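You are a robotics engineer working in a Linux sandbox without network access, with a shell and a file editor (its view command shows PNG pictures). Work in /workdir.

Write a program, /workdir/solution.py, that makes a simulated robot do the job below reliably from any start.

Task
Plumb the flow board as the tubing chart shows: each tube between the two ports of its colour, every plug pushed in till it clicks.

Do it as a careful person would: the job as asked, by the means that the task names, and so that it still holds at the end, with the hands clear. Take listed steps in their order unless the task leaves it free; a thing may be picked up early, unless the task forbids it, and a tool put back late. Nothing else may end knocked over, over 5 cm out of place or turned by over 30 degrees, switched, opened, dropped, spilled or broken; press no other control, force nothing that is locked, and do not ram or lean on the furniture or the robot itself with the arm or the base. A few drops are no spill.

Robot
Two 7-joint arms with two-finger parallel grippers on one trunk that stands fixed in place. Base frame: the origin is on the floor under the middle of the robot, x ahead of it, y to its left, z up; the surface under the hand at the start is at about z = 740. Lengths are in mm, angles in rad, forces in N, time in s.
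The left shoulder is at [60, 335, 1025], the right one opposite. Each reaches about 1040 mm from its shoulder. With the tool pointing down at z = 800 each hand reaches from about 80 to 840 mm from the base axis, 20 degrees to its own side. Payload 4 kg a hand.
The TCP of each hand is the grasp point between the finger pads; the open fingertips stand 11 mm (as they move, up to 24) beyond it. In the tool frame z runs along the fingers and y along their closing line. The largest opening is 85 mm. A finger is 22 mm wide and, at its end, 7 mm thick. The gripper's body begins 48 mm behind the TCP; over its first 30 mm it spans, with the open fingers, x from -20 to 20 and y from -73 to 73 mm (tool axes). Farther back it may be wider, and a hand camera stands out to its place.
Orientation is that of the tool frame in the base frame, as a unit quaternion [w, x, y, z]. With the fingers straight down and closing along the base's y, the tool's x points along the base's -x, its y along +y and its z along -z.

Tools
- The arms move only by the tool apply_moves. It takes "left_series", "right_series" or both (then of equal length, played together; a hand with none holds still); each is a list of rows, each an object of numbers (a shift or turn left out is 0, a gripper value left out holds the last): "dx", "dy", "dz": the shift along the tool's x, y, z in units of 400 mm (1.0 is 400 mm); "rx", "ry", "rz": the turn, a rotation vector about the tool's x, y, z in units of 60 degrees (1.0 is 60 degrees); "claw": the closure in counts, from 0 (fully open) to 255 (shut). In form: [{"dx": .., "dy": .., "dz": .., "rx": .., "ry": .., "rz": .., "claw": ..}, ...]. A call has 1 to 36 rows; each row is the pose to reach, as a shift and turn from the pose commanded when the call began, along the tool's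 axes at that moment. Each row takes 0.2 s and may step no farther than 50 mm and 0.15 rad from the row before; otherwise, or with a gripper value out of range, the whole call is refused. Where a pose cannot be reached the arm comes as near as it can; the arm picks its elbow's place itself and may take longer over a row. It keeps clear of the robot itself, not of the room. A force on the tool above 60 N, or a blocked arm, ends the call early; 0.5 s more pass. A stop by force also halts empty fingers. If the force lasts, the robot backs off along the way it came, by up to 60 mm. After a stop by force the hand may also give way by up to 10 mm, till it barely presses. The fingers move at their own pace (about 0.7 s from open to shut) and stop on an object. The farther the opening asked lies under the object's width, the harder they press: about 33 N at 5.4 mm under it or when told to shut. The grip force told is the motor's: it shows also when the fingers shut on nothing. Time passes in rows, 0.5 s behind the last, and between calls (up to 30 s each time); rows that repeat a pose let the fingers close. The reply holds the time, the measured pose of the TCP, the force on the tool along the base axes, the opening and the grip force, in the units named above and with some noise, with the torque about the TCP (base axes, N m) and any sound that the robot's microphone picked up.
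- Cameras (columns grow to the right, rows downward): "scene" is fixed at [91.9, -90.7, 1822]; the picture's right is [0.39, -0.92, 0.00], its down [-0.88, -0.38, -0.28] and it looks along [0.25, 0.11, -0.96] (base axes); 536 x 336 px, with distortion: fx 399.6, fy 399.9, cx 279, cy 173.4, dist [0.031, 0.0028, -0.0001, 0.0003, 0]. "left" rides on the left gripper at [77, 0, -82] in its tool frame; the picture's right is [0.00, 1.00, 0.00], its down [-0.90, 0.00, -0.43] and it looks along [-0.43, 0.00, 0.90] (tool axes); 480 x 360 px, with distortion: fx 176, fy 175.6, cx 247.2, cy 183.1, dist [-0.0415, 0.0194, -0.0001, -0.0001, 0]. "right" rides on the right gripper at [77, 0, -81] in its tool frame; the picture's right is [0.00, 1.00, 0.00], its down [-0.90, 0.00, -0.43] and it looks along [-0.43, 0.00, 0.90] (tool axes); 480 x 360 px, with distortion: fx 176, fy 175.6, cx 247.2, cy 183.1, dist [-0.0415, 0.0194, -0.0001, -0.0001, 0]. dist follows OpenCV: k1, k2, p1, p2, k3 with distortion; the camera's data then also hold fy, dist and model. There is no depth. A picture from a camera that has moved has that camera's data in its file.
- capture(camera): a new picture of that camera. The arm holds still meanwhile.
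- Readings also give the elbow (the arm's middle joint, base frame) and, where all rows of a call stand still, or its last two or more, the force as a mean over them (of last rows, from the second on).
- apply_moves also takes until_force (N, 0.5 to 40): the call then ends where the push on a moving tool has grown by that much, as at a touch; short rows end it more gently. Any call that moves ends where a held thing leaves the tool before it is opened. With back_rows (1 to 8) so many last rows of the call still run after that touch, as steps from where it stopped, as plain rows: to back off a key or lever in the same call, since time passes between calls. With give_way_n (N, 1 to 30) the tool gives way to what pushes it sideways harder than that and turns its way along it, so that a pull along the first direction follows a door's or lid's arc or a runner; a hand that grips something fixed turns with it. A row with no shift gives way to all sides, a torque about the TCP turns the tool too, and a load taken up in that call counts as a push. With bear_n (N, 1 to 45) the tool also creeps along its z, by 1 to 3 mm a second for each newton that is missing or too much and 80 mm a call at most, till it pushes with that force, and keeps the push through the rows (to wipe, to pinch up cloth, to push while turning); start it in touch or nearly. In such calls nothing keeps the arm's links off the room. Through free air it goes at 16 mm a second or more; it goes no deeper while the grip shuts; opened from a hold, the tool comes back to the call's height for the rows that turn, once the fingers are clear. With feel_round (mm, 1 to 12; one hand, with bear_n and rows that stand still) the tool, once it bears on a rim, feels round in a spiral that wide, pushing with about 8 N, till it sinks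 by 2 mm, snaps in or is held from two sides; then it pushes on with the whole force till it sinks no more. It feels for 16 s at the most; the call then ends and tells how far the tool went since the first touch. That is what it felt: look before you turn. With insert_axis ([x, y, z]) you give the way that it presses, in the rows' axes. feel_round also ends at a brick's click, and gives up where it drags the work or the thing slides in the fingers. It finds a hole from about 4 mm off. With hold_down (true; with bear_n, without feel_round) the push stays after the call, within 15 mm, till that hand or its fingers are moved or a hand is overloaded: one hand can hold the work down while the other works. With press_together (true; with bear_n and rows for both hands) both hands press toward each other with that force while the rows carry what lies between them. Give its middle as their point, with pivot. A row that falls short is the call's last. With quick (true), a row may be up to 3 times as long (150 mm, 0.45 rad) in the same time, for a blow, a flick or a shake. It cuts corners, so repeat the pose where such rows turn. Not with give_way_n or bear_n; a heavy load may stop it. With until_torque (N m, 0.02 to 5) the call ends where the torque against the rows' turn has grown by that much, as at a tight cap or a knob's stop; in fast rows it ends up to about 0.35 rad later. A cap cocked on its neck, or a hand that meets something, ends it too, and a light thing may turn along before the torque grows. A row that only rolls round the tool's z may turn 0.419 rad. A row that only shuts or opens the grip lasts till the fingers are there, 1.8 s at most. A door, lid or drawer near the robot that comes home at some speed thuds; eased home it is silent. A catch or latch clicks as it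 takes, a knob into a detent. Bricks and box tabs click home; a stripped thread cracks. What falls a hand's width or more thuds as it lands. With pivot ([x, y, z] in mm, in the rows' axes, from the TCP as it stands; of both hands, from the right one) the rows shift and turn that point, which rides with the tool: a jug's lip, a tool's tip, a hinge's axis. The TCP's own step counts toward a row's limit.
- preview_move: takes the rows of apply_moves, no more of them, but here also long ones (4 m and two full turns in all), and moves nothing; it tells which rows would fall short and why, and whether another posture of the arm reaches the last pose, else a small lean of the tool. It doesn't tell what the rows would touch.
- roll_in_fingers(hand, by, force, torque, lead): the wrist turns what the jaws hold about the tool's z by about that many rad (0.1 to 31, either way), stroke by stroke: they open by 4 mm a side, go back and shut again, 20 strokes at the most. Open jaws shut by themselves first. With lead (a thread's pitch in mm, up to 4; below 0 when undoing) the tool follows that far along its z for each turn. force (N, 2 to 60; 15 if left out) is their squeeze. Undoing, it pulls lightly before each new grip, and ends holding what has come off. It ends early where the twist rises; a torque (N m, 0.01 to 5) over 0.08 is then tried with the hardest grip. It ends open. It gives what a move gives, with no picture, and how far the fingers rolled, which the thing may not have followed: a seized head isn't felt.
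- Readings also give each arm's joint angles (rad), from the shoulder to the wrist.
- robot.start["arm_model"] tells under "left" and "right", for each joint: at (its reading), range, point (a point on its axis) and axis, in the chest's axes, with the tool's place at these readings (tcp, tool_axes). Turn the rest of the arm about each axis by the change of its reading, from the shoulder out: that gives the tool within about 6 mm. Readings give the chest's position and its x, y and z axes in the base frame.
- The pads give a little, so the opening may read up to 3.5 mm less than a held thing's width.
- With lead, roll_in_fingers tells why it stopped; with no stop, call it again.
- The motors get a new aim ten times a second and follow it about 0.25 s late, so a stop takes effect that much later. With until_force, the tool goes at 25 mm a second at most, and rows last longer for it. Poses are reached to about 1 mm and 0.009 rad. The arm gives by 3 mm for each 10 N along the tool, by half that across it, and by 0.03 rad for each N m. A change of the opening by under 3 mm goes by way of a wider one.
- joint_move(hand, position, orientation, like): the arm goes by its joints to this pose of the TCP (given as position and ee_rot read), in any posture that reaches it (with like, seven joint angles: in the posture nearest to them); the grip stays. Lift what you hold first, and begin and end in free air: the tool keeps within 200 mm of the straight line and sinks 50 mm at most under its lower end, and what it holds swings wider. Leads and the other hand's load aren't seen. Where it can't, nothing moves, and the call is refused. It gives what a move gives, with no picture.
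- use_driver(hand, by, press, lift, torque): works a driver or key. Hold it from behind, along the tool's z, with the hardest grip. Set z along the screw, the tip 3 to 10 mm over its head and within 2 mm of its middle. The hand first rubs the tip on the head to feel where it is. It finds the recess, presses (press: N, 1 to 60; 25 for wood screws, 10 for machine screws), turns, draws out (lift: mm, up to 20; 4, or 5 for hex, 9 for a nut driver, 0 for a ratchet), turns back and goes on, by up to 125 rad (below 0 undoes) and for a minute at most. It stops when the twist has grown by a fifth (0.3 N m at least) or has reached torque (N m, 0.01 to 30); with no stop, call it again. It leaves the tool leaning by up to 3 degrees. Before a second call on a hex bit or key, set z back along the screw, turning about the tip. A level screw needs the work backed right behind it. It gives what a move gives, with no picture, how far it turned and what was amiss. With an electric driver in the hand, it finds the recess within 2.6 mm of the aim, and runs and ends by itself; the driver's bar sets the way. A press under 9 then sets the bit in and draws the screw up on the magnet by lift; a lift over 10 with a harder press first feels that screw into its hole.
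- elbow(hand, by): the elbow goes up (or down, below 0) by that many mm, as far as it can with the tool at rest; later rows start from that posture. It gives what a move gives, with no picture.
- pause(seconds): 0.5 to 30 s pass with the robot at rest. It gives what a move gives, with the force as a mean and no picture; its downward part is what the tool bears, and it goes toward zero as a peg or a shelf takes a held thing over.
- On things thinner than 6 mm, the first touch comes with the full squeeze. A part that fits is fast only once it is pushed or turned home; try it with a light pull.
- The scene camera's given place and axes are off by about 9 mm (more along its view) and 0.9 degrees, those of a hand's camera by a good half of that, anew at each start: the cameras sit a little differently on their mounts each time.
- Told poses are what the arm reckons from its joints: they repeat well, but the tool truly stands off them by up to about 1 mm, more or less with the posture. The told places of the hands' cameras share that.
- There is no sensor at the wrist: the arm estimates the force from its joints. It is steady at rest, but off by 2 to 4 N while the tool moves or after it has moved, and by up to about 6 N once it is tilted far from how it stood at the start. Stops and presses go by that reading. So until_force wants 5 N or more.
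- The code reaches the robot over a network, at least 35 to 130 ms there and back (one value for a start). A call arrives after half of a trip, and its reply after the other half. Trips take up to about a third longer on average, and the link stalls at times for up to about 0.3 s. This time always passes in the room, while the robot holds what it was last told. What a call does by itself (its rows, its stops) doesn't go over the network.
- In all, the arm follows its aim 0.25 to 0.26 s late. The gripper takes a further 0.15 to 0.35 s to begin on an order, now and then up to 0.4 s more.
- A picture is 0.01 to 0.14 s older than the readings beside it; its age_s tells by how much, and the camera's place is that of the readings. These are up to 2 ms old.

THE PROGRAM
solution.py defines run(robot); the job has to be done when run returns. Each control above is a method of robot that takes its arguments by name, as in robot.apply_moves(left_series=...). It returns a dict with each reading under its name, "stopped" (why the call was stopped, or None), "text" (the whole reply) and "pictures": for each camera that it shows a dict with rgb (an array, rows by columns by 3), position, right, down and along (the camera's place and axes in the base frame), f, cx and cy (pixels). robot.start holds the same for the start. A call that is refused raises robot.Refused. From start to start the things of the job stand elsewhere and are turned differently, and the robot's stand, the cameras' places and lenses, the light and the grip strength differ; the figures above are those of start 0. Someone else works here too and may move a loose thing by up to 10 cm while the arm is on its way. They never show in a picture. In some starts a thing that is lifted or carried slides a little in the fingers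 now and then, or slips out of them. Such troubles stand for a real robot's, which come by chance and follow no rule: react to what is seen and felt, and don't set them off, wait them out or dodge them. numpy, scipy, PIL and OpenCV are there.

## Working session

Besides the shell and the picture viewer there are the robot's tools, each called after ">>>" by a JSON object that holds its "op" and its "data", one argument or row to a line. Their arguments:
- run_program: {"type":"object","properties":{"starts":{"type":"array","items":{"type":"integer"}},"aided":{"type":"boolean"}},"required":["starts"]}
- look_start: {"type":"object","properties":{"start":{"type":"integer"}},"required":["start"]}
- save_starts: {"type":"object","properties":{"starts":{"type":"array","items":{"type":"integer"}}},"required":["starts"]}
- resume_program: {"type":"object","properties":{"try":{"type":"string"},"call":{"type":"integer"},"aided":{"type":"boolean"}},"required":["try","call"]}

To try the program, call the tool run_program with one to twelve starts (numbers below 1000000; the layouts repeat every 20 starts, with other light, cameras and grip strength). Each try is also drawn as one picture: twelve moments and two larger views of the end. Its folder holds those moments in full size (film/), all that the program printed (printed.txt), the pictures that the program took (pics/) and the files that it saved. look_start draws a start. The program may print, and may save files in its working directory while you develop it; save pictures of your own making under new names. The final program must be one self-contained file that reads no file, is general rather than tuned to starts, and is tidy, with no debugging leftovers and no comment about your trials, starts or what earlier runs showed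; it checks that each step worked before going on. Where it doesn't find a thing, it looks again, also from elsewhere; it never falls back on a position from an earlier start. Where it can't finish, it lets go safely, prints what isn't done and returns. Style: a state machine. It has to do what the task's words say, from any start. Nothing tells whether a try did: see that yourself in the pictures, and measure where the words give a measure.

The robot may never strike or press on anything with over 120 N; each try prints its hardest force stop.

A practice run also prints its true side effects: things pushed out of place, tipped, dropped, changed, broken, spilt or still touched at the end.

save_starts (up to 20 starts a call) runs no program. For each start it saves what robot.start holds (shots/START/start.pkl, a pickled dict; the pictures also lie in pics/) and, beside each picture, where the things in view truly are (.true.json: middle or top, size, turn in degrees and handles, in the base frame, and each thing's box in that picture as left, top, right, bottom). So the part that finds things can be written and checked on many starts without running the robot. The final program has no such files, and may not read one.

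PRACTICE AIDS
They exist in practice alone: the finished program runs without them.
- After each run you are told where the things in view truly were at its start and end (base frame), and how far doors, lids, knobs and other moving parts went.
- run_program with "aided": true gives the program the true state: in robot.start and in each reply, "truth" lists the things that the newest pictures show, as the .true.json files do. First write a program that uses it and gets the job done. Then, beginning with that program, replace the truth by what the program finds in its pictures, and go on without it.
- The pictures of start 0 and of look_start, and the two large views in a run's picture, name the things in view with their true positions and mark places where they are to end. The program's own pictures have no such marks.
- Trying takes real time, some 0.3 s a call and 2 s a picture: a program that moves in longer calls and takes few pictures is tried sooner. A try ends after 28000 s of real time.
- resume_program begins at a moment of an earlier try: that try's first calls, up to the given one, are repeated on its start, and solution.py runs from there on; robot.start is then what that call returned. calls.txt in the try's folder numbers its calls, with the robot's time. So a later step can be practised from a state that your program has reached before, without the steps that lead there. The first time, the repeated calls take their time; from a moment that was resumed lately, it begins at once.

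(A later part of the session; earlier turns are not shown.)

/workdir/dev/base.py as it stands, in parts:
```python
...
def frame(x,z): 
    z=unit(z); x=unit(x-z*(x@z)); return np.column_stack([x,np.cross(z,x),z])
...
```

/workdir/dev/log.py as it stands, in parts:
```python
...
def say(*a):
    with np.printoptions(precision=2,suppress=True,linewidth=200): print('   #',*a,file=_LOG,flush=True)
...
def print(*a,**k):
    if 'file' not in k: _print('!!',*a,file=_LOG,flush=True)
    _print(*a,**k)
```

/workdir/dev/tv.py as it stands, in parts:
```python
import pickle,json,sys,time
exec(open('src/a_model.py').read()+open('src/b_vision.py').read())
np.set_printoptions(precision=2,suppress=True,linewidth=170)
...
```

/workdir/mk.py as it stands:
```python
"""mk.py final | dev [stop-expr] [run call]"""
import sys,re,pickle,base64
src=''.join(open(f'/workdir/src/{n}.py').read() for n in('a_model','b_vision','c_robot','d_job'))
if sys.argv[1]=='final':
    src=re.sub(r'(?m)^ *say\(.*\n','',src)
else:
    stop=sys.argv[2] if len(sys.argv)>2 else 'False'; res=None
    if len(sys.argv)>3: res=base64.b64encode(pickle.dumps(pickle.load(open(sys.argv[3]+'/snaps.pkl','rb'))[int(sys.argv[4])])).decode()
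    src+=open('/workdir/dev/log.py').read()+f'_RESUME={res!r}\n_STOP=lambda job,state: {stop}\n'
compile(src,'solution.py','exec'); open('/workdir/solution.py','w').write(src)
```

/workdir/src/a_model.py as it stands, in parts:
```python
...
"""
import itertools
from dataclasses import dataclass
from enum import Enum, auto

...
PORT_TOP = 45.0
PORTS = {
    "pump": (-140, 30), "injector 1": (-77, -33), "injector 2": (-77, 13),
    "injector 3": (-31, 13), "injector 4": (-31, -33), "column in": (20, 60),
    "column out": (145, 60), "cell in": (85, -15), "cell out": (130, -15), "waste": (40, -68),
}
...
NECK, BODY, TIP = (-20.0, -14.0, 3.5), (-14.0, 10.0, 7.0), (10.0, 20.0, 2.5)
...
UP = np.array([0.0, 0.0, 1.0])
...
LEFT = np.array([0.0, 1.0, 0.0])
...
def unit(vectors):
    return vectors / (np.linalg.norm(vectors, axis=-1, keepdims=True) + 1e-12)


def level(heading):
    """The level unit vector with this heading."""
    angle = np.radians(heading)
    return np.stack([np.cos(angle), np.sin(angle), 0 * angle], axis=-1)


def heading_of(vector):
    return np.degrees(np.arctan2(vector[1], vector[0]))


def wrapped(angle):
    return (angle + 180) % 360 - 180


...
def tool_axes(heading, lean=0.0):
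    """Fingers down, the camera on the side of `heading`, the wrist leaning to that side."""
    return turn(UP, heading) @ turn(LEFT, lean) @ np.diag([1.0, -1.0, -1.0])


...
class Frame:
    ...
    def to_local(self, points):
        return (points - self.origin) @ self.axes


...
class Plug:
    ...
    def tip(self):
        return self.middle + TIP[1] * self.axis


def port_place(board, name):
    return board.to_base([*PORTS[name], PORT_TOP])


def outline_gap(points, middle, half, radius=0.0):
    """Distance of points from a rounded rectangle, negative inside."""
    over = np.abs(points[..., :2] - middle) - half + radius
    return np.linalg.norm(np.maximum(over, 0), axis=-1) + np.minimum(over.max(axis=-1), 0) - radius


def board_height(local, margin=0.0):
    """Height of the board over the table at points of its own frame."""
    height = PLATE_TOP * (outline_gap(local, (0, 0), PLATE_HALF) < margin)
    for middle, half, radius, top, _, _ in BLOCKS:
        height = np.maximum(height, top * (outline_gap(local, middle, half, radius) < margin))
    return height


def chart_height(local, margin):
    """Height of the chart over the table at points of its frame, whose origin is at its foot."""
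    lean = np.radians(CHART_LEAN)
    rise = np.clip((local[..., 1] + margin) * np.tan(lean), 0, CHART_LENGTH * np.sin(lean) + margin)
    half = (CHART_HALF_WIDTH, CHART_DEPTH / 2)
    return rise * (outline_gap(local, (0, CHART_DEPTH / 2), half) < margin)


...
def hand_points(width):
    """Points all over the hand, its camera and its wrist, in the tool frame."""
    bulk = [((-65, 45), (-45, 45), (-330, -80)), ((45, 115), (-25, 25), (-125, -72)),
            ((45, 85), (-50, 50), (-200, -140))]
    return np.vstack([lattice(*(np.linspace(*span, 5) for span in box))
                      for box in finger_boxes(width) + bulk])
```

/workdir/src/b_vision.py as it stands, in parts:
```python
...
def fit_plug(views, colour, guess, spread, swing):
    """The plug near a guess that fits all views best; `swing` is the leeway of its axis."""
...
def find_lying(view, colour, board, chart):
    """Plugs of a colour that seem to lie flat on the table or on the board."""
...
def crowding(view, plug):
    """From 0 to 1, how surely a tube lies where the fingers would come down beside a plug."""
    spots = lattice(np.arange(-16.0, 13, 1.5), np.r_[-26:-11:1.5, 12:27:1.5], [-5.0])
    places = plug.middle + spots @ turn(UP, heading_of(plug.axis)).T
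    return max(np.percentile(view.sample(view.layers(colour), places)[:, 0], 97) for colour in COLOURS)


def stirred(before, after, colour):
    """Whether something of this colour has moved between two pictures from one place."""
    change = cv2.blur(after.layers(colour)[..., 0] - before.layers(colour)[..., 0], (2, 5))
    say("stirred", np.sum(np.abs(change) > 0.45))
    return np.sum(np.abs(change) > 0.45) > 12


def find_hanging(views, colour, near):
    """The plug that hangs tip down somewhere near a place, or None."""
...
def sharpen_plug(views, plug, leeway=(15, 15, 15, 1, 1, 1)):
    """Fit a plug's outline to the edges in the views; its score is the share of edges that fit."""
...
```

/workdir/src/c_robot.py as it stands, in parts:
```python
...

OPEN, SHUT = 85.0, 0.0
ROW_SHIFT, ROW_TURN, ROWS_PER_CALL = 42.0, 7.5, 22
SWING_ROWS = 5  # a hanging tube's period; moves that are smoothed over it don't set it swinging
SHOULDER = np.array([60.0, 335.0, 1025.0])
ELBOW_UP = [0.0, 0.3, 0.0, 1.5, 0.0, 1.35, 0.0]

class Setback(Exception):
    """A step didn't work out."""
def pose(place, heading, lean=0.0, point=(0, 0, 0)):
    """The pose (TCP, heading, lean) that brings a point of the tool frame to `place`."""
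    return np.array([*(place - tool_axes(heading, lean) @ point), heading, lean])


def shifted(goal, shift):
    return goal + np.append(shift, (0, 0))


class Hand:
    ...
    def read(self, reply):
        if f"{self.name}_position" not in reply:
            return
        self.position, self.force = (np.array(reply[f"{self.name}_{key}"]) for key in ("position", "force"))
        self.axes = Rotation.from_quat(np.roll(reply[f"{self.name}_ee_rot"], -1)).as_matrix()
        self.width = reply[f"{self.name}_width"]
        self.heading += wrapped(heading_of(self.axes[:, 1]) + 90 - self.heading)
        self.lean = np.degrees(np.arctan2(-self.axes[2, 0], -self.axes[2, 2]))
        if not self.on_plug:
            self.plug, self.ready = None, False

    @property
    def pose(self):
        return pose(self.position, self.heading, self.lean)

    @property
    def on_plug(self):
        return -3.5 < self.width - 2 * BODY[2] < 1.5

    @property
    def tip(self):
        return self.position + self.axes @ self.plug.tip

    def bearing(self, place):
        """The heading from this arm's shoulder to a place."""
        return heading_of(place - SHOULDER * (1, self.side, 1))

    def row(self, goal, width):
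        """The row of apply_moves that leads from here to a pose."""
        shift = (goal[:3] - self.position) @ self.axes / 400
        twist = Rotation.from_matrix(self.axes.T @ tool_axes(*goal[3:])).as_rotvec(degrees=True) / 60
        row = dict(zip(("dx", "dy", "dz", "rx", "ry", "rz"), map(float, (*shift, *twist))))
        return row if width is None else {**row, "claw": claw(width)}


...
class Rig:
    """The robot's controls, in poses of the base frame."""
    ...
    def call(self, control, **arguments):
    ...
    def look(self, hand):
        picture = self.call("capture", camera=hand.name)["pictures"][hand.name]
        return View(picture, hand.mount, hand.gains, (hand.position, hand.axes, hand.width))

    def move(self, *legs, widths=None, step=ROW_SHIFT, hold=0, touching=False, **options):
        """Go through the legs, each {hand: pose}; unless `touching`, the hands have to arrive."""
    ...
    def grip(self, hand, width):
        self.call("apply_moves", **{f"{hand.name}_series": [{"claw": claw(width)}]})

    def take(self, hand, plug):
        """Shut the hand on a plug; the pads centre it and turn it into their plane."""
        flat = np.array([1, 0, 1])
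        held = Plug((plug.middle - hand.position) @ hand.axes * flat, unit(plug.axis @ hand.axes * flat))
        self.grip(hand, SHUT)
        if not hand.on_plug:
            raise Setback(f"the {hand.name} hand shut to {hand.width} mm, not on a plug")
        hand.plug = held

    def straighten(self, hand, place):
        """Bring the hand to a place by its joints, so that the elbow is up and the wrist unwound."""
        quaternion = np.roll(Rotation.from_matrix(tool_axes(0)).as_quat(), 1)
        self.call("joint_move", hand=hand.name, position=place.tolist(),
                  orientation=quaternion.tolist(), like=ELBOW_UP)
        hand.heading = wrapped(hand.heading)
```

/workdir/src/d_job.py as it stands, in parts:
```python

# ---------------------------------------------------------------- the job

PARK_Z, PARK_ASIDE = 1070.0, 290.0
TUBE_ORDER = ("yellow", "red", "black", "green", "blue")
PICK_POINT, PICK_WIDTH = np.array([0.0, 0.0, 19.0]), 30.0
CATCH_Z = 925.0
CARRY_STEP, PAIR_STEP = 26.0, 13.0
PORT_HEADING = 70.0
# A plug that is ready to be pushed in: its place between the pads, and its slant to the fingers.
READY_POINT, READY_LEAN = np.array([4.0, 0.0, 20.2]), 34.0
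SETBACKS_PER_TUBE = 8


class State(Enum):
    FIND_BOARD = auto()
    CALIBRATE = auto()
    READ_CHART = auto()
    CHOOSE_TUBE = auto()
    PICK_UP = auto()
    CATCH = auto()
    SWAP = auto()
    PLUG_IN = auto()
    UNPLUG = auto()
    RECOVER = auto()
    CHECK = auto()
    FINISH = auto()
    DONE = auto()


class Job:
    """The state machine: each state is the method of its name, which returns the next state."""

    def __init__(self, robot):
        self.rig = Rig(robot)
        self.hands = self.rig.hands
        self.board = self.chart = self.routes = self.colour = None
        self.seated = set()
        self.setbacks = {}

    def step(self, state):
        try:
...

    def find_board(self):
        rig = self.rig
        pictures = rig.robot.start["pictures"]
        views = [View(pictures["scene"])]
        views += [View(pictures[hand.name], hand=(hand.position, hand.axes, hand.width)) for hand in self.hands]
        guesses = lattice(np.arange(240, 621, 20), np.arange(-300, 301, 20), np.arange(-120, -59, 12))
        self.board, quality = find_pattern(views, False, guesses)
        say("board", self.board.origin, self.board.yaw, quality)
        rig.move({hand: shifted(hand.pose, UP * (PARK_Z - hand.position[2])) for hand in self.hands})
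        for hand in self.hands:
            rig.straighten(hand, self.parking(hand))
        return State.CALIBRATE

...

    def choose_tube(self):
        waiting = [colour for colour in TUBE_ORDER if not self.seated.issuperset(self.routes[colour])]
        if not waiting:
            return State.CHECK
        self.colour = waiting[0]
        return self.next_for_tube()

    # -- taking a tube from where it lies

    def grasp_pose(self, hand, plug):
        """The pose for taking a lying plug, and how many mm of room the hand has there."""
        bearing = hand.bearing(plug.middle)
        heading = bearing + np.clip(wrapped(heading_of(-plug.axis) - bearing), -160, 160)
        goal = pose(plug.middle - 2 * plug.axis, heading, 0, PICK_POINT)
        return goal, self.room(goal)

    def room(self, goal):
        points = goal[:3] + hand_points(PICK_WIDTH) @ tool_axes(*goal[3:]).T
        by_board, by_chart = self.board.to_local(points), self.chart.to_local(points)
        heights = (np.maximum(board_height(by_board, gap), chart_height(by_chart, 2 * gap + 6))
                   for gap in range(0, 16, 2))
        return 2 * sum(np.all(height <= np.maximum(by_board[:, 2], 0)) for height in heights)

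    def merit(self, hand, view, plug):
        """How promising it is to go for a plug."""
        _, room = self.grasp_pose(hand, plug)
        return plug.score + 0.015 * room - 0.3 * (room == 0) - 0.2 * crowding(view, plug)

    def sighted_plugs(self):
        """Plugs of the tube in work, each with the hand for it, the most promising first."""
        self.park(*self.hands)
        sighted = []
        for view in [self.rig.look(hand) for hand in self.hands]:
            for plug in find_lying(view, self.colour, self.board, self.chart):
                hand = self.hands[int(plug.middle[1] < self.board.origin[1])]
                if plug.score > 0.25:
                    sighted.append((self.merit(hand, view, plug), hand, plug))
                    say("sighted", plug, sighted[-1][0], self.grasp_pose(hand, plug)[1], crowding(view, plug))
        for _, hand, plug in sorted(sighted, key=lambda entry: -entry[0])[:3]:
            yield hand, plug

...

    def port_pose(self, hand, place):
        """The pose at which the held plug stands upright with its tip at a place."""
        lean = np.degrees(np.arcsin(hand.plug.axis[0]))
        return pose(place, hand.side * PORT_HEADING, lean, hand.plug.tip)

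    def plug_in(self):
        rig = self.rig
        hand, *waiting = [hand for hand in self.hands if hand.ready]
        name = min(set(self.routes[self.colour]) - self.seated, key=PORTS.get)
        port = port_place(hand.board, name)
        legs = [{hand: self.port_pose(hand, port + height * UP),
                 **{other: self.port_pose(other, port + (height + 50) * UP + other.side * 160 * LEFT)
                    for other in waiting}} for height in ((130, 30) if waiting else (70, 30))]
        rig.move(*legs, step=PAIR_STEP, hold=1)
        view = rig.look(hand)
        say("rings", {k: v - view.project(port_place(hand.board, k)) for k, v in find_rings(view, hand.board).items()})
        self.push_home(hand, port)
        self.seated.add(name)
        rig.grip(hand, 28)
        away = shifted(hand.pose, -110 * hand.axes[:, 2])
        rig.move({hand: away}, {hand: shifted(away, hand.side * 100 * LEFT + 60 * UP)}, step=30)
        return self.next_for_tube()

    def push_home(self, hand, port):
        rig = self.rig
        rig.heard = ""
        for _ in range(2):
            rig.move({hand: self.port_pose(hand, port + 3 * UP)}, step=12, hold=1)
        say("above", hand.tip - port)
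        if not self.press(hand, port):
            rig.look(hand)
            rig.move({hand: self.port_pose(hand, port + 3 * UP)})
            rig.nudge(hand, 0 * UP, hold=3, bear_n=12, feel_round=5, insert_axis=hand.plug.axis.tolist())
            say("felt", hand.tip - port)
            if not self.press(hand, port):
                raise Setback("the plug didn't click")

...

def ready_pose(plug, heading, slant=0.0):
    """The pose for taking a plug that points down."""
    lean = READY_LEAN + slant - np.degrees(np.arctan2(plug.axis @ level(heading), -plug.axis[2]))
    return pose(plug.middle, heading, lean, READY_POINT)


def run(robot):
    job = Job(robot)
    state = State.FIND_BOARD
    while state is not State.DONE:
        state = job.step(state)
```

```bash
cd /workdir && cp -r src src_v1 && python - <<'E'
s=open('src/a_model.py').read()
s=s.replace("""    bulk = [((-65, 45), (-45, 45), (-330, -80)), ((45, 115), (-25, 25), (-125, -72)),""","""    bulk = [((-50, 45), (-45, 45), (-360, -80)), ((45, 98), (-25, 25), (-125, -78)),""")
s=s.replace('''        return self.middle + TIP[1] * self.axis

''','''        return self.middle + TIP[1] * self.axis

    def distance(self, place):
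        return np.linalg.norm(self.middle - place)

''')
s=s.replace('''def outline_gap(''','''def seated_plug(board, name):
    return Plug(port_place(board, name) + BODY[1] * UP, -UP)


def outline_gap(''')
open('src/a_model.py','w').write(s)

s=open('src/c_robot.py').read()
s=s.replace('''ELBOW_UP =''','''WRIST, WRIST_REACH = 310.0, (290.0, 640.0)
ELBOW_UP =''')
s=s.replace('''        self.width = reply[f"{self.name}_width"]
''','''        self.width, self.joints = reply[f"{self.name}_width"], reply[f"{self.name}_joint angles"]
''')
a=s.index('    def bearing(self'); b=s.index('    def row(self')
s=s[:a]+'''    @property
    def slant(self):
        """The lean at which the held plug points straight down."""
        return np.degrees(np.arctan2(self.plug.axis[0], self.plug.axis[2]))

    def hold(self, plug):
        """Note that the hand has this plug; the pads centre it and turn it into their plane."""
        flat = np.array([1, 0, 1])
        self.plug = Plug((plug.middle - self.position) @ self.axes * flat, unit(plug.axis @ self.axes * flat))
        self.ready = 15 < self.slant < 55 and (PAD_CORNER - self.plug.middle) @ self.plug.axis < BODY[1]

    def eased(self, goal):
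        """A pose, shifted so that the wrist is neither too near the shoulder nor too far from it."""
        wrist = goal[:3] - WRIST * tool_axes(*goal[3:])[:, 2] - SHOULDER * (1, self.side, 1)
        out = np.linalg.norm(wrist[:2])
        limits = np.sqrt(np.maximum(np.square(WRIST_REACH) - wrist[2] ** 2, 0))
        return shifted(goal, (np.clip(out, *limits) - out) * level(heading_of(wrist)))

'''+s[b:]
a=s.index('    def take(self'); b=s.index('    def straighten(self')
s=s[:a]+'''    def take(self, hand, plug):
        self.grip(hand, SHUT)
        if not hand.on_plug:
            raise Setback(f"the {hand.name} hand shut to {hand.width} mm, not on a plug")
        hand.hold(plug)

    def reaches(self, hand, *goals):
        """Whether the arm can go through these poses."""
        way = np.vstack([np.linspace(a, b, 5)[1:] for a, b in itertools.pairwise((hand.pose, *goals))])
        series = {f"{hand.name}_series": [hand.row(row, None) for row in way]}
        return "fall short" not in self.call("preview_move", **series)["text"]

'''+s[b:]
s=s.replace('''OPEN, SHUT = 85.0, 0.0
''','''OPEN, SHUT = 85.0, 0.0
PAD_CORNER = np.array([11.0, 0.0, 24.0])
''')
open('src/c_robot.py','w').write(s)

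s=open('src/d_job.py').read()
setup=s[s.index('    def find_board(self)'):s.index('    def choose_tube(self)')]
new='''

# ---------------------------------------------------------------- the job

TUBE_ORDER = ("black", "green", "blue", "yellow", "red")
PARK_Z, PARK_ASIDE = 1070.0, 290.0
BENCH_HALF = 590.0
CARRY_STEP, PAIR_STEP = 26.0, 13.0
# Ways to take a lying plug: the camera toward its tip (1) or its tube (-1), the hand's lean,
# the plug's place between the pads, and a bonus. The first way leaves the plug ready.
GRASPS = [(1, -48, (-1.5, 0, 25), 0.3), (-1, 0, (-2, 0, 19), 0.06), (-1, 25, (0.5, 0, 22), 0.04),
          (1, 0, (2, 0, 19), 0.02), (-1, -25, (-3, 0, 21), 0.0)]
AJAR = 30.0
# A hanging plug is taken at this height, with this place between the pads and this slant.
CATCH_Z, CATCH_POINT, CATCH_SLANT = 985.0, (4.0, 0.0, 20.2), 40.0
PORT_HEADING = 70.0
SETBACKS_PER_TUBE = 12


class State(Enum):
    FIND_BOARD = auto()
    CALIBRATE = auto()
    READ_CHART = auto()
    CHOOSE_TUBE = auto()
    PICK_UP = auto()
    CATCH = auto()
    SWAP = auto()
    PLUG_IN = auto()
    CHECK = auto()
    RECOVER = auto()
    UNPLUG = auto()
    PUT_DOWN = auto()
    FINISH = auto()
    DONE = auto()


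def grasp_pose(hand, plug, grasp):
    sense, lean, point, _ = grasp
    heading = hand.side * 40 + wrapped(heading_of(sense * plug.axis) - hand.side * 40)
    return pose(plug.middle, heading, lean, point)


def catch_pose(plug, heading):
    """The pose for taking a plug that points down, with the gripper clear of its tube."""
    tilt = np.degrees(np.arctan2(-plug.axis @ level(heading), -plug.axis[2]))
    return pose(plug.middle, heading, min(CATCH_SLANT + max(tilt, 0), CATCH_SLANT + tilt + 7, 65), CATCH_POINT)


def port_pose(hand, place):
    """The pose at which the held plug stands upright with its tip at a place."""
    return pose(place, hand.side * PORT_HEADING, hand.slant, hand.plug.tip)


class Job:
    """The state machine: each state is the method of its name, which returns the next state."""

    def __init__(self, robot):
        self.rig = Rig(robot)
        self.hands = self.rig.hands
        self.board = self.chart = self.routes = self.colour = None
        self.seated = set()
        self.setbacks = Counter()
        self.missed = []  # places at which taking a plug has failed
        self.hang_z = CATCH_Z

    def step(self, state):
        try:
            return getattr(self, state.name.lower())()
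        except Setback as setback:
            print(f"{state.name.lower()} ({self.colour}): {setback}")
            self.setbacks.update([self.colour, (self.colour, state)])
            return State.DONE

    def next_for_tube(self):
        """The state that brings the tube in work on, from how its two plugs are now."""
        seated = len(self.seated.intersection(self.routes[self.colour]))
        held = sum(hand.plug is not None for hand in self.hands)
        if seated == 2:
            return State.CHOOSE_TUBE
        if seated + sum(hand.ready for hand in self.hands) == 2:
            return State.PLUG_IN
        return State.UNPLUG if seated else (State.PICK_UP, State.CATCH, State.SWAP)[held]

    # -- getting to know the place

    def parking(self, hand, ahead=0.0, aside=PARK_ASIDE):
        return np.array([self.board.origin[0] + ahead, self.board.origin[1] + hand.side * aside, PARK_Z])

    def park(self, *hands):
        up = {hand: hand.eased(shifted(hand.pose, UP * max(0, 1000 - hand.position[2]))) for hand in hands}
        self.rig.move(up, {hand: pose(self.parking(hand), 0) for hand in hands})
        for hand in hands:
            if abs(hand.joints[2]) > 0.4:
                self.rig.straighten(hand, self.parking(hand))

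'''+setup+'''    def choose_tube(self):
        waiting = [colour for colour in TUBE_ORDER if not self.seated.issuperset(self.routes[colour])]
        if not waiting:
            return State.CHECK
        self.colour = waiting[0]
        return self.next_for_tube()

    # -- taking a tube from where it lies

    def room(self, goal):
        """How many mm, up to 16, the hand keeps from the board and the chart in a pose."""
        points = goal[:3] + hand_points(AJAR) @ tool_axes(*goal[3:]).T
        by_board, by_chart = self.board.to_local(points), self.chart.to_local(points)
        if np.abs(points[:, 1] - self.board.origin[1]).max() > BENCH_HALF:
            return 0
        heights = (np.maximum(board_height(by_board, gap, self.seated), chart_height(by_chart, 2 * gap + 6))
                   for gap in range(0, 16, 2))
        return 2 * sum(np.all(height <= np.maximum(by_board[:, 2], 0)) for height in heights)

    def choices(self, hand, view, plugs):
        """(merit, plug, grasp) for the ways to take these plugs, the most promising first."""
        found = []
        for plug in plugs:
            merit = plug.score - 0.2 * crowding(view, plug) - 0.3 * sum(plug.distance(p) < 12 for p in self.missed)
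            rooms = [(self.room(grasp_pose(hand, plug, grasp)), grasp) for grasp in GRASPS]
            found += [(merit + grasp[3] - 0.6 / room, plug, grasp) for room, grasp in rooms if room]
            say("choices", plug, merit, [int(room) for room, _ in rooms])
        return sorted(found, key=lambda choice: -choice[0])

    def sighted_plugs(self):
        """Places where a plug of the tube in work seems to lie, each with the hand for it."""
        self.park(*self.hands)
        sighted = []
        for view in [self.rig.look(hand) for hand in self.hands]:
            for plug in find_lying(view, self.colour, self.board, self.chart):
                hand = self.hands[int(plug.middle[1] < self.board.origin[1])]
                if plug.score > 0.25:
                    sighted += [(merit, hand, plug.middle) for merit, _, _ in self.choices(hand, view, [plug])[:1]]
        for _, hand, place in sorted(sighted, key=lambda entry: -entry[0])[:3]:
            yield hand, place

    def look_closely(self, hand, place):
        """Go above the best plug near a place; the plug as two near views show it, and its grasp."""
        rig = self.rig
        rig.move({hand: hand.eased(pose(place + 170 * UP, hand.side * 70))}, widths={hand: 60}, hold=1)
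        views = [rig.look(hand)]
        plugs = [plug for plug in find_lying(views[0], self.colour, hand.board, self.chart)
                 if plug.score > 0.35 and plug.distance(place) < 130]
        for _, plug, grasp in self.choices(hand, views[0], plugs):
            goal = grasp_pose(hand, plug, grasp)
            if rig.reaches(hand, shifted(goal, 55 * UP), goal):
                break
        else:
            return None
        rig.move({hand: shifted(goal, 55 * UP)}, hold=1)
        views.append(rig.look(hand))
        plug = fit_plug(views, self.colour, plug, 3.0, 0.12)
        say("fit", plug, sharpen_plug(views, plug), grasp)
        return (sharpen_plug(views, plug), grasp) if plug.score > 0.35 else None

    def pick_up(self):
        rig = self.rig
        for hand, place in self.sighted_plugs():
            if found := self.look_closely(hand, place):
                break
            self.missed.append(place)
            self.park(hand)
        else:
            raise Setback("no plug of this tube is to be seen")
        plug, grasp = found
        plug.middle[2] = max(plug.middle[2], hand.board.origin[2] + BODY[2])
        self.missed.append(plug.middle)
        goal = grasp_pose(hand, plug, grasp)
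        goal[3] = hand.heading + wrapped(goal[3] - hand.heading)
        rig.move({hand: shifted(goal, 35 * UP)}, widths={hand: AJAR}, hold=2)
        rig.move({hand: goal}, touching=True, until_force=10)
        rig.take(hand, plug)
        say("held", hand.plug, hand.ready)
        high = pose(plug.middle + 340 * UP - 50 * plug.axis, np.clip(hand.heading, -130, 130))
        rig.move({hand: shifted(hand.pose, 60 * UP)}, {hand: hand.eased(high)}, step=CARRY_STEP)
        rig.look(hand)
        return self.next_for_tube()

    # -- getting both plugs ready

    def catch_place(self, holder):
        return np.array([np.clip(self.board.origin[0] + 20, 385, 460), holder.side * 50, CATCH_Z])

    def hanging_pose(self, hand):
        """The pose at which the held tube arches toward the other hand, down to the catch place."""
        if hand.slant > 0:
            heading, lean, aside = hand.side * 95, np.clip(hand.slant - 27, 12, 30), 60
        else:
            heading, lean, aside = -hand.side * 60, -25, -52
        drop = np.interp(abs(hand.slant - lean), (0, 27, 65, 90), (210, 242, 278, 295))
        return pose(self.catch_place(hand) + aside * level(heading) + drop * UP, heading, lean, hand.plug.middle)

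    def wait_till_still(self, hand):
        """A view of the hanging tube at rest."""
        view = self.rig.look(hand)
        for seconds in (0.7, 2.2, 0.7, 4.2, 0.7, 6.2, 0.7, 8.2, 0.7):
            self.rig.call("pause", seconds=seconds)
            before, view = view, self.rig.look(hand)
            if not stirred(before, view, self.colour):
                break
        return view

    def sight_hanging(self, hand, place):
        lookouts = [pose(place + 65 * level(heading) + 15 * UP, heading, 30, CATCH_POINT)
                    for heading in hand.side * np.array([50, 105])]
        self.rig.move({hand: shifted(lookouts[0], hand.side * 80 * LEFT)}, {hand: lookouts[0]},
                      widths={hand: OPEN}, hold=3)
        views = [self.wait_till_still(hand)]
        self.rig.move({hand: lookouts[1]}, hold=1)
        views.append(self.rig.look(hand))
        plug = find_hanging(views, self.colour, place)
        say("hanging", plug, place)
        if not plug or plug.score < 0.3:
            raise Setback("the hanging plug isn't to be seen")
        return sharpen_plug(views, plug), views

    def catch(self):
        rig = self.rig
        holder = next(hand for hand in self.hands if hand.plug)
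        hand, high = rig.other(holder), self.hanging_pose(holder)
        aside = np.clip(holder.position[1] - high[1], -220, 220)
        rig.move({holder: holder.eased(shifted(high, aside * LEFT))}, {holder: high}, step=CARRY_STEP)
        place = self.catch_place(holder)
        for heading in hand.side * np.array([80, 45, 105]):
            plug, views = self.sight_hanging(hand, place)
            goal = catch_pose(plug, heading)
            outside = shifted(goal, 40 * level(heading))
            rig.move({hand: outside}, {hand: goal}, widths={hand: 45}, step=20, hold=1)
            views.append(rig.look(hand))
            now = fit_plug(views[2:], self.colour, plug, (6, 6, 1), 0.02)
            now = sharpen_plug(views[2:], Plug(now.middle, plug.axis), (15, 15, 15, 0.05, 0.05, 0.05))
            say("now", plug, now, now.distance(plug.middle))
            if now.distance(plug.middle) < 6:
                break
            rig.move({hand: outside})
            place = plug.middle
        else:
            raise Setback("the hanging plug doesn't stay between the fingers")
        rig.grip(hand, 26)
        rig.take(hand, sharpen_plug(views, plug) if now.distance(plug.middle) < 2.5 else now)
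        say("held", hand.plug, hand.ready)
        self.hang_z = plug.middle[2]
        rig.look(hand)
        return self.next_for_tube()

    def swap(self):
        """The hand with the better hold goes up, and the other lets its plug hang."""
        rig = self.rig
        giver, keeper = sorted(self.hands, key=lambda hand: (hand.ready, -hand.position[2]))
        low = np.append(self.catch_place(keeper)[:2], self.hang_z + 60) + giver.side * 40 * LEFT
        lean = np.copysign(35, giver.slant)
        rig.move({keeper: self.hanging_pose(keeper), giver: pose(low, giver.heading, lean, giver.plug.middle)},
                 step=PAIR_STEP)
        rig.grip(giver, 50)
        away = shifted(giver.pose, -50 * giver.axes[:, 2])
        rig.move({giver: away}, {giver: shifted(away, giver.side * 90 * LEFT)}, step=CARRY_STEP)
        return self.next_for_tube()

    # -- plugging in

    def port_of(self, hand):
        """The port of the tube in work that lies on this hand's side."""
        return sorted(self.routes[self.colour], key=PORTS.get)[self.hands.index(hand)]

    def plug_in(self):
        rig = self.rig
        hand, *waiting = [hand for hand in self.hands if hand.ready]
        port = port_place(hand.board, self.port_of(hand))
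        legs = [{hand: port_pose(hand, port + height * UP),
                 **{other: port_pose(other, port + (height + 50) * UP + other.side * 160 * LEFT)
                    for other in waiting}} for height in ((150, 30) if waiting else (70, 30))]
        rig.move(*legs, step=PAIR_STEP, hold=1)
        rig.look(hand)
        self.push_home(hand, port)
        self.seated.add(self.port_of(hand))
        rig.grip(hand, 28)
        away = shifted(hand.pose, -110 * hand.axes[:, 2])
        rig.move({hand: away}, {hand: hand.eased(shifted(away, hand.side * 60 * LEFT + 80 * UP))}, step=30)
        return self.next_for_tube()

'''+s[s.index('    def push_home(self'):s.index('\n\ndef ready_pose')].replace('self.port_pose','port_pose')+'\n\n'+s[s.index('def run(robot)'):]
open('src/d_job.py','w').write(new)
s=open('src/a_model.py').read()
s=s.replace("import itertools\n","import itertools\nfrom collections import Counter\n")
s=s.replace('''def board_height(local, margin=0.0):
    """Height of the board over the table at points of its own frame."""''','''def board_height(local, margin=0.0, plugged=()):
    """Height of the board, with plugs in these ports, over the table at points of its own frame."""''')
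s=s.replace('''middle, half, radius) < margin))
    return height''','''middle, half, radius) < margin))
    for name in plugged:
        on_plug = outline_gap(local, PORTS[name], BODY[2], BODY[2]) < margin
        height = np.maximum(height, (PORT_TOP + BODY[1] - NECK[0]) * on_plug)
    return height''')
open('src/a_model.py','w').write(s)
E
python mk.py dev; tail -50 src/d_job.py | head -30
```

```text
        rig.look(hand)
        self.push_home(hand, port)
        self.seated.add(self.port_of(hand))
        rig.grip(hand, 28)
        away = shifted(hand.pose, -110 * hand.axes[:, 2])
        rig.move({hand: away}, {hand: hand.eased(shifted(away, hand.side * 60 * LEFT + 80 * UP))}, step=30)
        return self.next_for_tube()

    def push_home(self, hand, port):
        rig = self.rig
        rig.heard = ""
        for _ in range(2):
            rig.move({hand: port_pose(hand, port + 3 * UP)}, step=12, hold=1)
        say("above", hand.tip - port)
        if not self.press(hand, port):
            rig.look(hand)
            rig.move({hand: port_pose(hand, port + 3 * UP)})
            rig.nudge(hand, 0 * UP, hold=3, bear_n=12, feel_round=5, insert_axis=hand.plug.axis.tolist())
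            say("felt", hand.tip - port)
            if not self.press(hand, port):
                raise Setback("the plug didn't click")

    def press(self, hand, port):
        """Push the plug down till it clicks or doesn't yield, and ease off. Did it click?"""
        rig, aim = self.rig, hand.position[2]
        while "snap" not in rig.heard and port[2] - hand.tip[2] < 18:
            if hand.position[2] - aim > (10 if port[2] - hand.tip[2] > 3.5 else 4.5):
                break
            rig.nudge(hand, -4 * UP, step=2.1)
            aim -= 4
```

>>> {"op": "run_program", "data": {
  "starts": [0,5,14,16,8,11],
  "aided": true
}}

```text
start 0: the program ran to its end; ended at 345 s after 209 calls; force stops 0; side effects: flow blue tube b is still touched; flow black tube is still touched; picture: runs/019_start0/film.png
truly, at the start (base frame, mm): red tube middle [447.0, -254.0, 743.0]; red tube plug middle [359.0, -200.0, 747.0], turned 69.0 degrees; red tube plug middle [364.0, -244.0, 747.0], turned 137.0 degrees; yellow tube middle [515.0, -214.0, 743.0]; yellow tube plug middle [484.0, -60.0, 747.0], turned 8.0 degrees; yellow tube plug middle [546.0, -369.0, 747.0], turned -172.0 degrees; blue tube middle [442.0, -314.0, 743.0]; blue tube plug middle [345.0, -321.0, 747.0], turned 111.0 degrees; blue tube plug middle [369.0, -378.0, 747.0], turned 109.0 degrees; green tube middle [369.0, 415.0, 743.0]; green tube plug middle [282.0, 458.0, 747.0], turned 82.0 degrees; green tube plug middle [274.0, 392.0, 747.0], turned 82.0 degrees; black tube middle [392.0, 268.0, 743.0]; black tube plug middle [318.0, 332.0, 747.0], turned 67.0 degrees; black tube plug middle [294.0, 271.0, 747.0], turned 67.0 degrees; flow board middle [330.0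, 41.0, 762.0], turned -90.0 degrees
truly, at the end (base frame, mm): red tube middle [415.0, -289.0, 743.0]; red tube plug middle [364.0, -206.0, 747.0], turned -128.0 degrees; red tube plug middle [344.0, -237.0, 747.0], turned -150.0 degrees; yellow tube middle [515.0, -214.0, 743.0]; yellow tube plug middle [484.0, -60.0, 747.0], turned 8.0 degrees; yellow tube plug middle [546.0, -369.0, 747.0], turned -172.0 degrees; blue tube middle [364.0, 92.0, 814.0]; blue tube plug middle [297.0, 72.0, 796.0], turned 95.0 degrees; blue tube plug middle [390.0, 21.0, 797.0], turned -71.0 degrees; green tube middle [382.0, -48.0, 807.0]; green tube plug middle [315.0, -44.0, 795.0], turned 52.0 degrees; green tube plug middle [390.0, -104.0, 795.0], turned -92.0 degrees; black tube middle [349.0, -12.0, 804.0]; black tube plug middle [264.0, 1.0, 796.0], turned 74.0 degrees; black tube plug middle [316.0, -88.0, 796.0], turned -93.0 degrees; flow board middle [330.0, 41.0, 762.0], turned -90.0 degrees
plug_in (blue): the plug didn't click

start 5: the program ran to its end; ended at 363 s after 225 calls; force stops 0; side effects: flow blue tube b is still touched; picture: runs/019_start5/film.png
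truly, at the start (base frame, mm): red tube middle [510.0, -291.0, 743.0]; red tube plug middle [439.0, -224.0, 747.0], turned 64.0 degrees; red tube plug middle [413.0, -284.0, 747.0], turned 65.0 degrees; yellow tube middle [635.0, -298.0, 744.0]; yellow tube plug middle [648.0, -140.0, 747.0], turned -8.0 degrees; yellow tube plug middle [624.0, -455.0, 747.0], turned -107.0 degrees; blue tube middle [634.0, -349.0, 743.0]; blue tube plug middle [538.0, -320.0, 747.0], turned 92.0 degrees; blue tube plug middle [546.0, -391.0, 747.0], turned 93.0 degrees; green tube middle [563.0, 444.0, 743.0]; green tube plug middle [466.0, 430.0, 747.0], turned 116.0 degrees; green tube plug middle [497.0, 372.0, 747.0], turned 116.0 degrees; black tube middle [615.0, 306.0, 743.0]; black tube plug middle [517.0, 297.0, 747.0], turned 113.0 degrees; black tube plug middle [545.0, 237.0, 747.0], turned 113.0 degrees; flow board middle [486.0, 8.0, 762.0], turned -87.0 degrees
truly, at the end (base frame, mm): red tube middle [510.0, -292.0, 743.0]; red tube plug middle [439.0, -224.0, 747.0], turned -110.0 degrees; red tube plug middle [413.0, -284.0, 747.0], turned 64.0 degrees; yellow tube middle [663.0, -299.0, 743.0]; yellow tube plug middle [648.0, -143.0, 747.0], turned -172.0 degrees; yellow tube plug middle [633.0, -449.0, 747.0], turned -30.0 degrees; blue tube middle [521.0, 17.0, 804.0]; blue tube plug middle [451.0, 38.0, 795.0], turned 59.0 degrees; blue tube plug middle [547.0, -11.0, 799.0], turned 38.0 degrees; green tube middle [477.0, -144.0, 821.0]; green tube plug middle [552.0, -134.0, 796.0], turned -50.0 degrees; green tube plug middle [475.0, -77.0, 795.0], turned 69.0 degrees; black tube middle [430.0, -91.0, 810.0]; black tube plug middle [420.0, -34.0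, 796.0], turned -43.0 degrees; black tube plug middle [477.0, -122.0, 796.0], turned -57.0 degrees; flow board middle [486.0, 8.0, 762.0], turned -87.0 degrees
plug_in (blue): the plug didn't click

start 14: the program ran to its end; ended at 262 s after 160 calls; force stops 0; side effects: flow green tube a is still touched; flow green tube b is still touched; picture: runs/019_start14/film.png
truly, at the start (base frame, mm): red tube middle [329.0, -314.0, 742.0]; red tube plug middle [243.0, -271.0, 747.0], turned 83.0 degrees; red tube plug middle [235.0, -336.0, 747.0], turned 83.0 degrees; yellow tube middle [498.0, -268.0, 743.0]; yellow tube plug middle [491.0, -110.0, 747.0], turned -3.0 degrees; yellow tube plug middle [504.0, -426.0, 747.0], turned -89.0 degrees; blue tube middle [491.0, -329.0, 744.0]; blue tube plug middle [397.0, -304.0, 747.0], turned -92.0 degrees; blue tube plug middle [402.0, -370.0, 747.0], turned -72.0 degrees; green tube middle [425.0, 362.0, 743.0]; green tube plug middle [328.0, 365.0, 747.0], turned 106.0 degrees; green tube plug middle [348.0, 302.0, 747.0], turned 106.0 degrees; black tube middle [400.0, 224.0, 743.0]; black tube plug middle [306.0, 249.0, 747.0], turned 93.0 degrees; black tube plug middle [311.0, 183.0, 747.0], turned 93.0 degrees; tubing chart middle [646.0, -66.0, 873.0], turned -92.0 degrees
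truly, at the end (base frame, mm): red tube middle [329.0, -314.0, 742.0]; red tube plug middle [243.0, -271.0, 747.0], turned 83.0 degrees; red tube plug middle [235.0, -336.0, 747.0], turned 83.0 degrees; yellow tube middle [498.0, -268.0, 743.0]; yellow tube plug middle [491.0, -110.0, 747.0], turned -3.0 degrees; yellow tube plug middle [504.0, -426.0, 747.0], turned -89.0 degrees; blue tube middle [491.0, -329.0, 744.0]; blue tube plug middle [397.0, -304.0, 747.0], turned -92.0 degrees; blue tube plug middle [402.0, -370.0, 747.0], turned -72.0 degrees; green tube middle [377.0, -227.0, 864.0]; green tube plug middle [341.0, -160.0, 798.0], turned 27.0 degrees; green tube plug middle [344.0, -308.0, 886.0], turned -86.0 degrees; black tube middle [331.0, -157.0, 865.0]; black tube plug middle [292.0, -100.0, 795.0], turned 72.0 degrees; black tube plug middle [342.0, -192.0, 796.0], turned -130.0 degrees; flow board middle [360.0, -62.0, 762.0], turned -91.0 degrees
plug_in (green): the plug didn't click

start 16: the program ran to its end; ended at 86 s after 48 calls; force stops 0; side effects: none; picture: runs/019_start16/film.png
truly, at the start (base frame, mm): red tube middle [517.0, -343.0, 743.0]; red tube plug middle [420.0, -350.0, 747.0], turned 111.0 degrees; red tube plug middle [446.0, -410.0, 747.0], turned 111.0 degrees; yellow tube middle [620.0, -378.0, 743.0]; yellow tube plug middle [593.0, -223.0, 747.0], turned 7.0 degrees; yellow tube plug middle [648.0, -534.0, 747.0], turned -173.0 degrees; blue tube middle [481.0, -487.0, 743.0]; blue tube plug middle [383.0, -482.0, 747.0], turned 105.0 degrees; blue tube plug middle [402.0, -546.0, 747.0], turned 105.0 degrees; green tube middle [508.0, 294.0, 743.0]; green tube plug middle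 [411.0, 284.0, 747.0], turned 113.0 degrees; green tube plug middle [439.0, 224.0, 747.0], turned 113.0 degrees; black tube middle [444.0, 95.0, 743.0]; black tube plug middle [387.0, 174.0, 747.0], turned 52.0 degrees; black tube plug middle [350.0, 120.0, 747.0], turned 57.0 degrees; flow board middle [455.0, -110.0, 763.0], turned -93.0 degrees
truly, at the end (base frame, mm): red tube middle [517.0, -343.0, 743.0]; red tube plug middle [420.0, -350.0, 747.0], turned 111.0 degrees; red tube plug middle [446.0, -410.0, 747.0], turned 111.0 degrees; yellow tube middle [620.0, -378.0, 743.0]; yellow tube plug middle [593.0, -223.0, 747.0], turned 7.0 degrees; yellow tube plug middle [648.0, -534.0, 747.0], turned -173.0 degrees; blue tube middle [481.0, -487.0, 743.0]; blue tube plug middle [383.0, -482.0, 747.0], turned 105.0 degrees; blue tube plug middle [402.0, -546.0, 747.0], turned 105.0 degrees; green tube middle [508.0, 294.0, 743.0]; green tube plug middle [411.0, 284.0, 747.0], turned 113.0 degrees; green tube plug middle [439.0, 224.0, 747.0], turned 113.0 degrees; black tube middle [444.0, 95.0, 743.0]; black tube plug middle [387.0, 174.0, 747.0], turned 52.0 degrees; black tube plug middle [350.0, 120.0, 747.0], turned 57.0 degrees; flow board middle [455.0, -110.0, 763.0], turned -93.0 degrees
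pick_up (black): no plug of this tube is to be seen

start 8: the program ran to its end; ended at 328 s after 202 calls; force stops 0; side effects: flow blue tube a is still touched; flow blue tube b is still touched; flow blue tube is still touched; flow green tube is still touched; picture: runs/019_start8/film.png
truly, at the start (base frame, mm): red tube middle [422.0, -266.0, 743.0]; red tube plug middle [336.0, -219.0, 747.0], turned 79.0 degrees; red tube plug middle [327.0, -284.0, 747.0], turned 78.0 degrees; yellow tube middle [490.0, -226.0, 744.0]; yellow tube plug middle [459.0, -71.0, 747.0], turned 9.0 degrees; yellow tube plug middle [522.0, -381.0, 747.0], turned -86.0 degrees; blue tube middle [502.0, -326.0, 743.0]; blue tube plug middle [413.0, -340.0, 747.0], turned 119.0 degrees; blue tube plug middle [423.0, -388.0, 747.0], turned 109.0 degrees; green tube middle [384.0, 368.0, 743.0]; green tube plug middle [314.0, 437.0, 747.0], turned 63.0 degrees; green tube plug middle [287.0, 377.0, 747.0], turned 63.0 degrees; black tube middle [343.0, 268.0, 743.0]; black tube plug middle [248.0, 291.0, 747.0], turned 94.0 degrees; black tube plug middle [255.0, 226.0, 747.0], turned 94.0 degrees; tubing chart middle [651.0, -28.0, 873.0], turned -80.0 degrees
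truly, at the end (base frame, mm): red tube middle [422.0, -266.0, 743.0]; red tube plug middle [336.0, -219.0, 747.0], turned 79.0 degrees; red tube plug middle [327.0, -284.0, 747.0], turned 78.0 degrees; yellow tube middle [517.0, -220.0, 743.0]; yellow tube plug middle [461.0, -73.0, 747.0], turned 15.0 degrees; yellow tube plug middle [600.0, -352.0, 747.0], turned 39.0 degrees; blue tube middle [305.0, -50.0, 858.0]; blue tube plug middle [305.0, 41.0, 803.0], turned 37.0 degrees; blue tube plug middle [300.0, -121.0, 882.0], turned 21.0 degrees; green tube middle [356.0, -123.0, 880.0]; green tube plug middle [316.0, -78.0, 795.0], turned 71.0 degrees; green tube plug middle [390.0, -140.0, 795.0], turned -93.0 degrees; black tube middle [329.0, -57.0, 823.0]; black tube plug middle [263.0, -32.0, 795.0], turned 71.0 degrees; black tube plug middle [315.0, -124.0, 796.0], turned -70.0 degrees; flow board middle [332.0, 7.0, 762.0], turned -91.0 degrees
plug_in (blue): the plug slipped out of the left hand

start 11: the program ran to its end; ended at 304 s after 184 calls; force stops 0; side effects: flow blue tube b is still touched; flow blue tube is still touched; picture: runs/019_start11/film.png
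truly, at the start (base frame, mm): red tube middle [403.0, -228.0, 743.0]; red tube plug middle [307.0, -206.0, 747.0], turned 95.0 degrees; red tube plug middle [315.0, -272.0, 747.0], turned 95.0 degrees; yellow tube middle [512.0, -303.0, 743.0]; yellow tube plug middle [511.0, -145.0, 747.0], turned -3.0 degrees; yellow tube plug middle [506.0, -460.0, 747.0], turned -8.0 degrees; blue tube middle [432.0, -382.0, 743.0]; blue tube plug middle [336.0, -359.0, 747.0], turned 95.0 degrees; blue tube plug middle [345.0, -425.0, 747.0], turned 93.0 degrees; green tube middle [456.0, 338.0, 743.0]; green tube plug middle [373.0, 389.0, 747.0], turned 76.0 degrees; green tube plug middle [360.0, 324.0, 747.0], turned 76.0 degrees; black tube middle [379.0, 225.0, 743.0]; black tube plug middle [291.0, 266.0, 747.0], turned 83.0 degrees; black tube plug middle [285.0, 201.0, 747.0], turned 83.0 degrees; flow board middle [365.0, -4.0, 762.0], turned -88.0 degrees
truly, at the end (base frame, mm): red tube middle [403.0, -228.0, 743.0]; red tube plug middle [307.0, -206.0, 747.0], turned 95.0 degrees; red tube plug middle [315.0, -272.0, 747.0], turned 95.0 degrees; yellow tube middle [512.0, -303.0, 743.0]; yellow tube plug middle [511.0, -145.0, 747.0], turned -3.0 degrees; yellow tube plug middle [506.0, -460.0, 747.0], turned -8.0 degrees; blue tube middle [333.0, -28.0, 907.0]; blue tube plug middle [319.0, 18.0, 803.0], turned -174.0 degrees; blue tube plug middle [329.0, -132.0, 885.0], turned -70.0 degrees; green tube middle [393.0, -130.0, 880.0]; green tube plug middle [352.0, -90.0, 795.0], turned 69.0 degrees; green tube plug middle [429.0, -147.0, 796.0], turned -94.0 degrees; black tube middle [366.0, -72.0, 812.0]; black tube plug middle [298.0, -46.0, 795.0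], turned 71.0 degrees; black tube plug middle [354.0, -135.0, 795.0], turned -62.0 degrees; flow board middle [365.0, -4.0, 762.0], turned -88.0 degrees
plug_in (blue): the plug slipped out of the left hand
```

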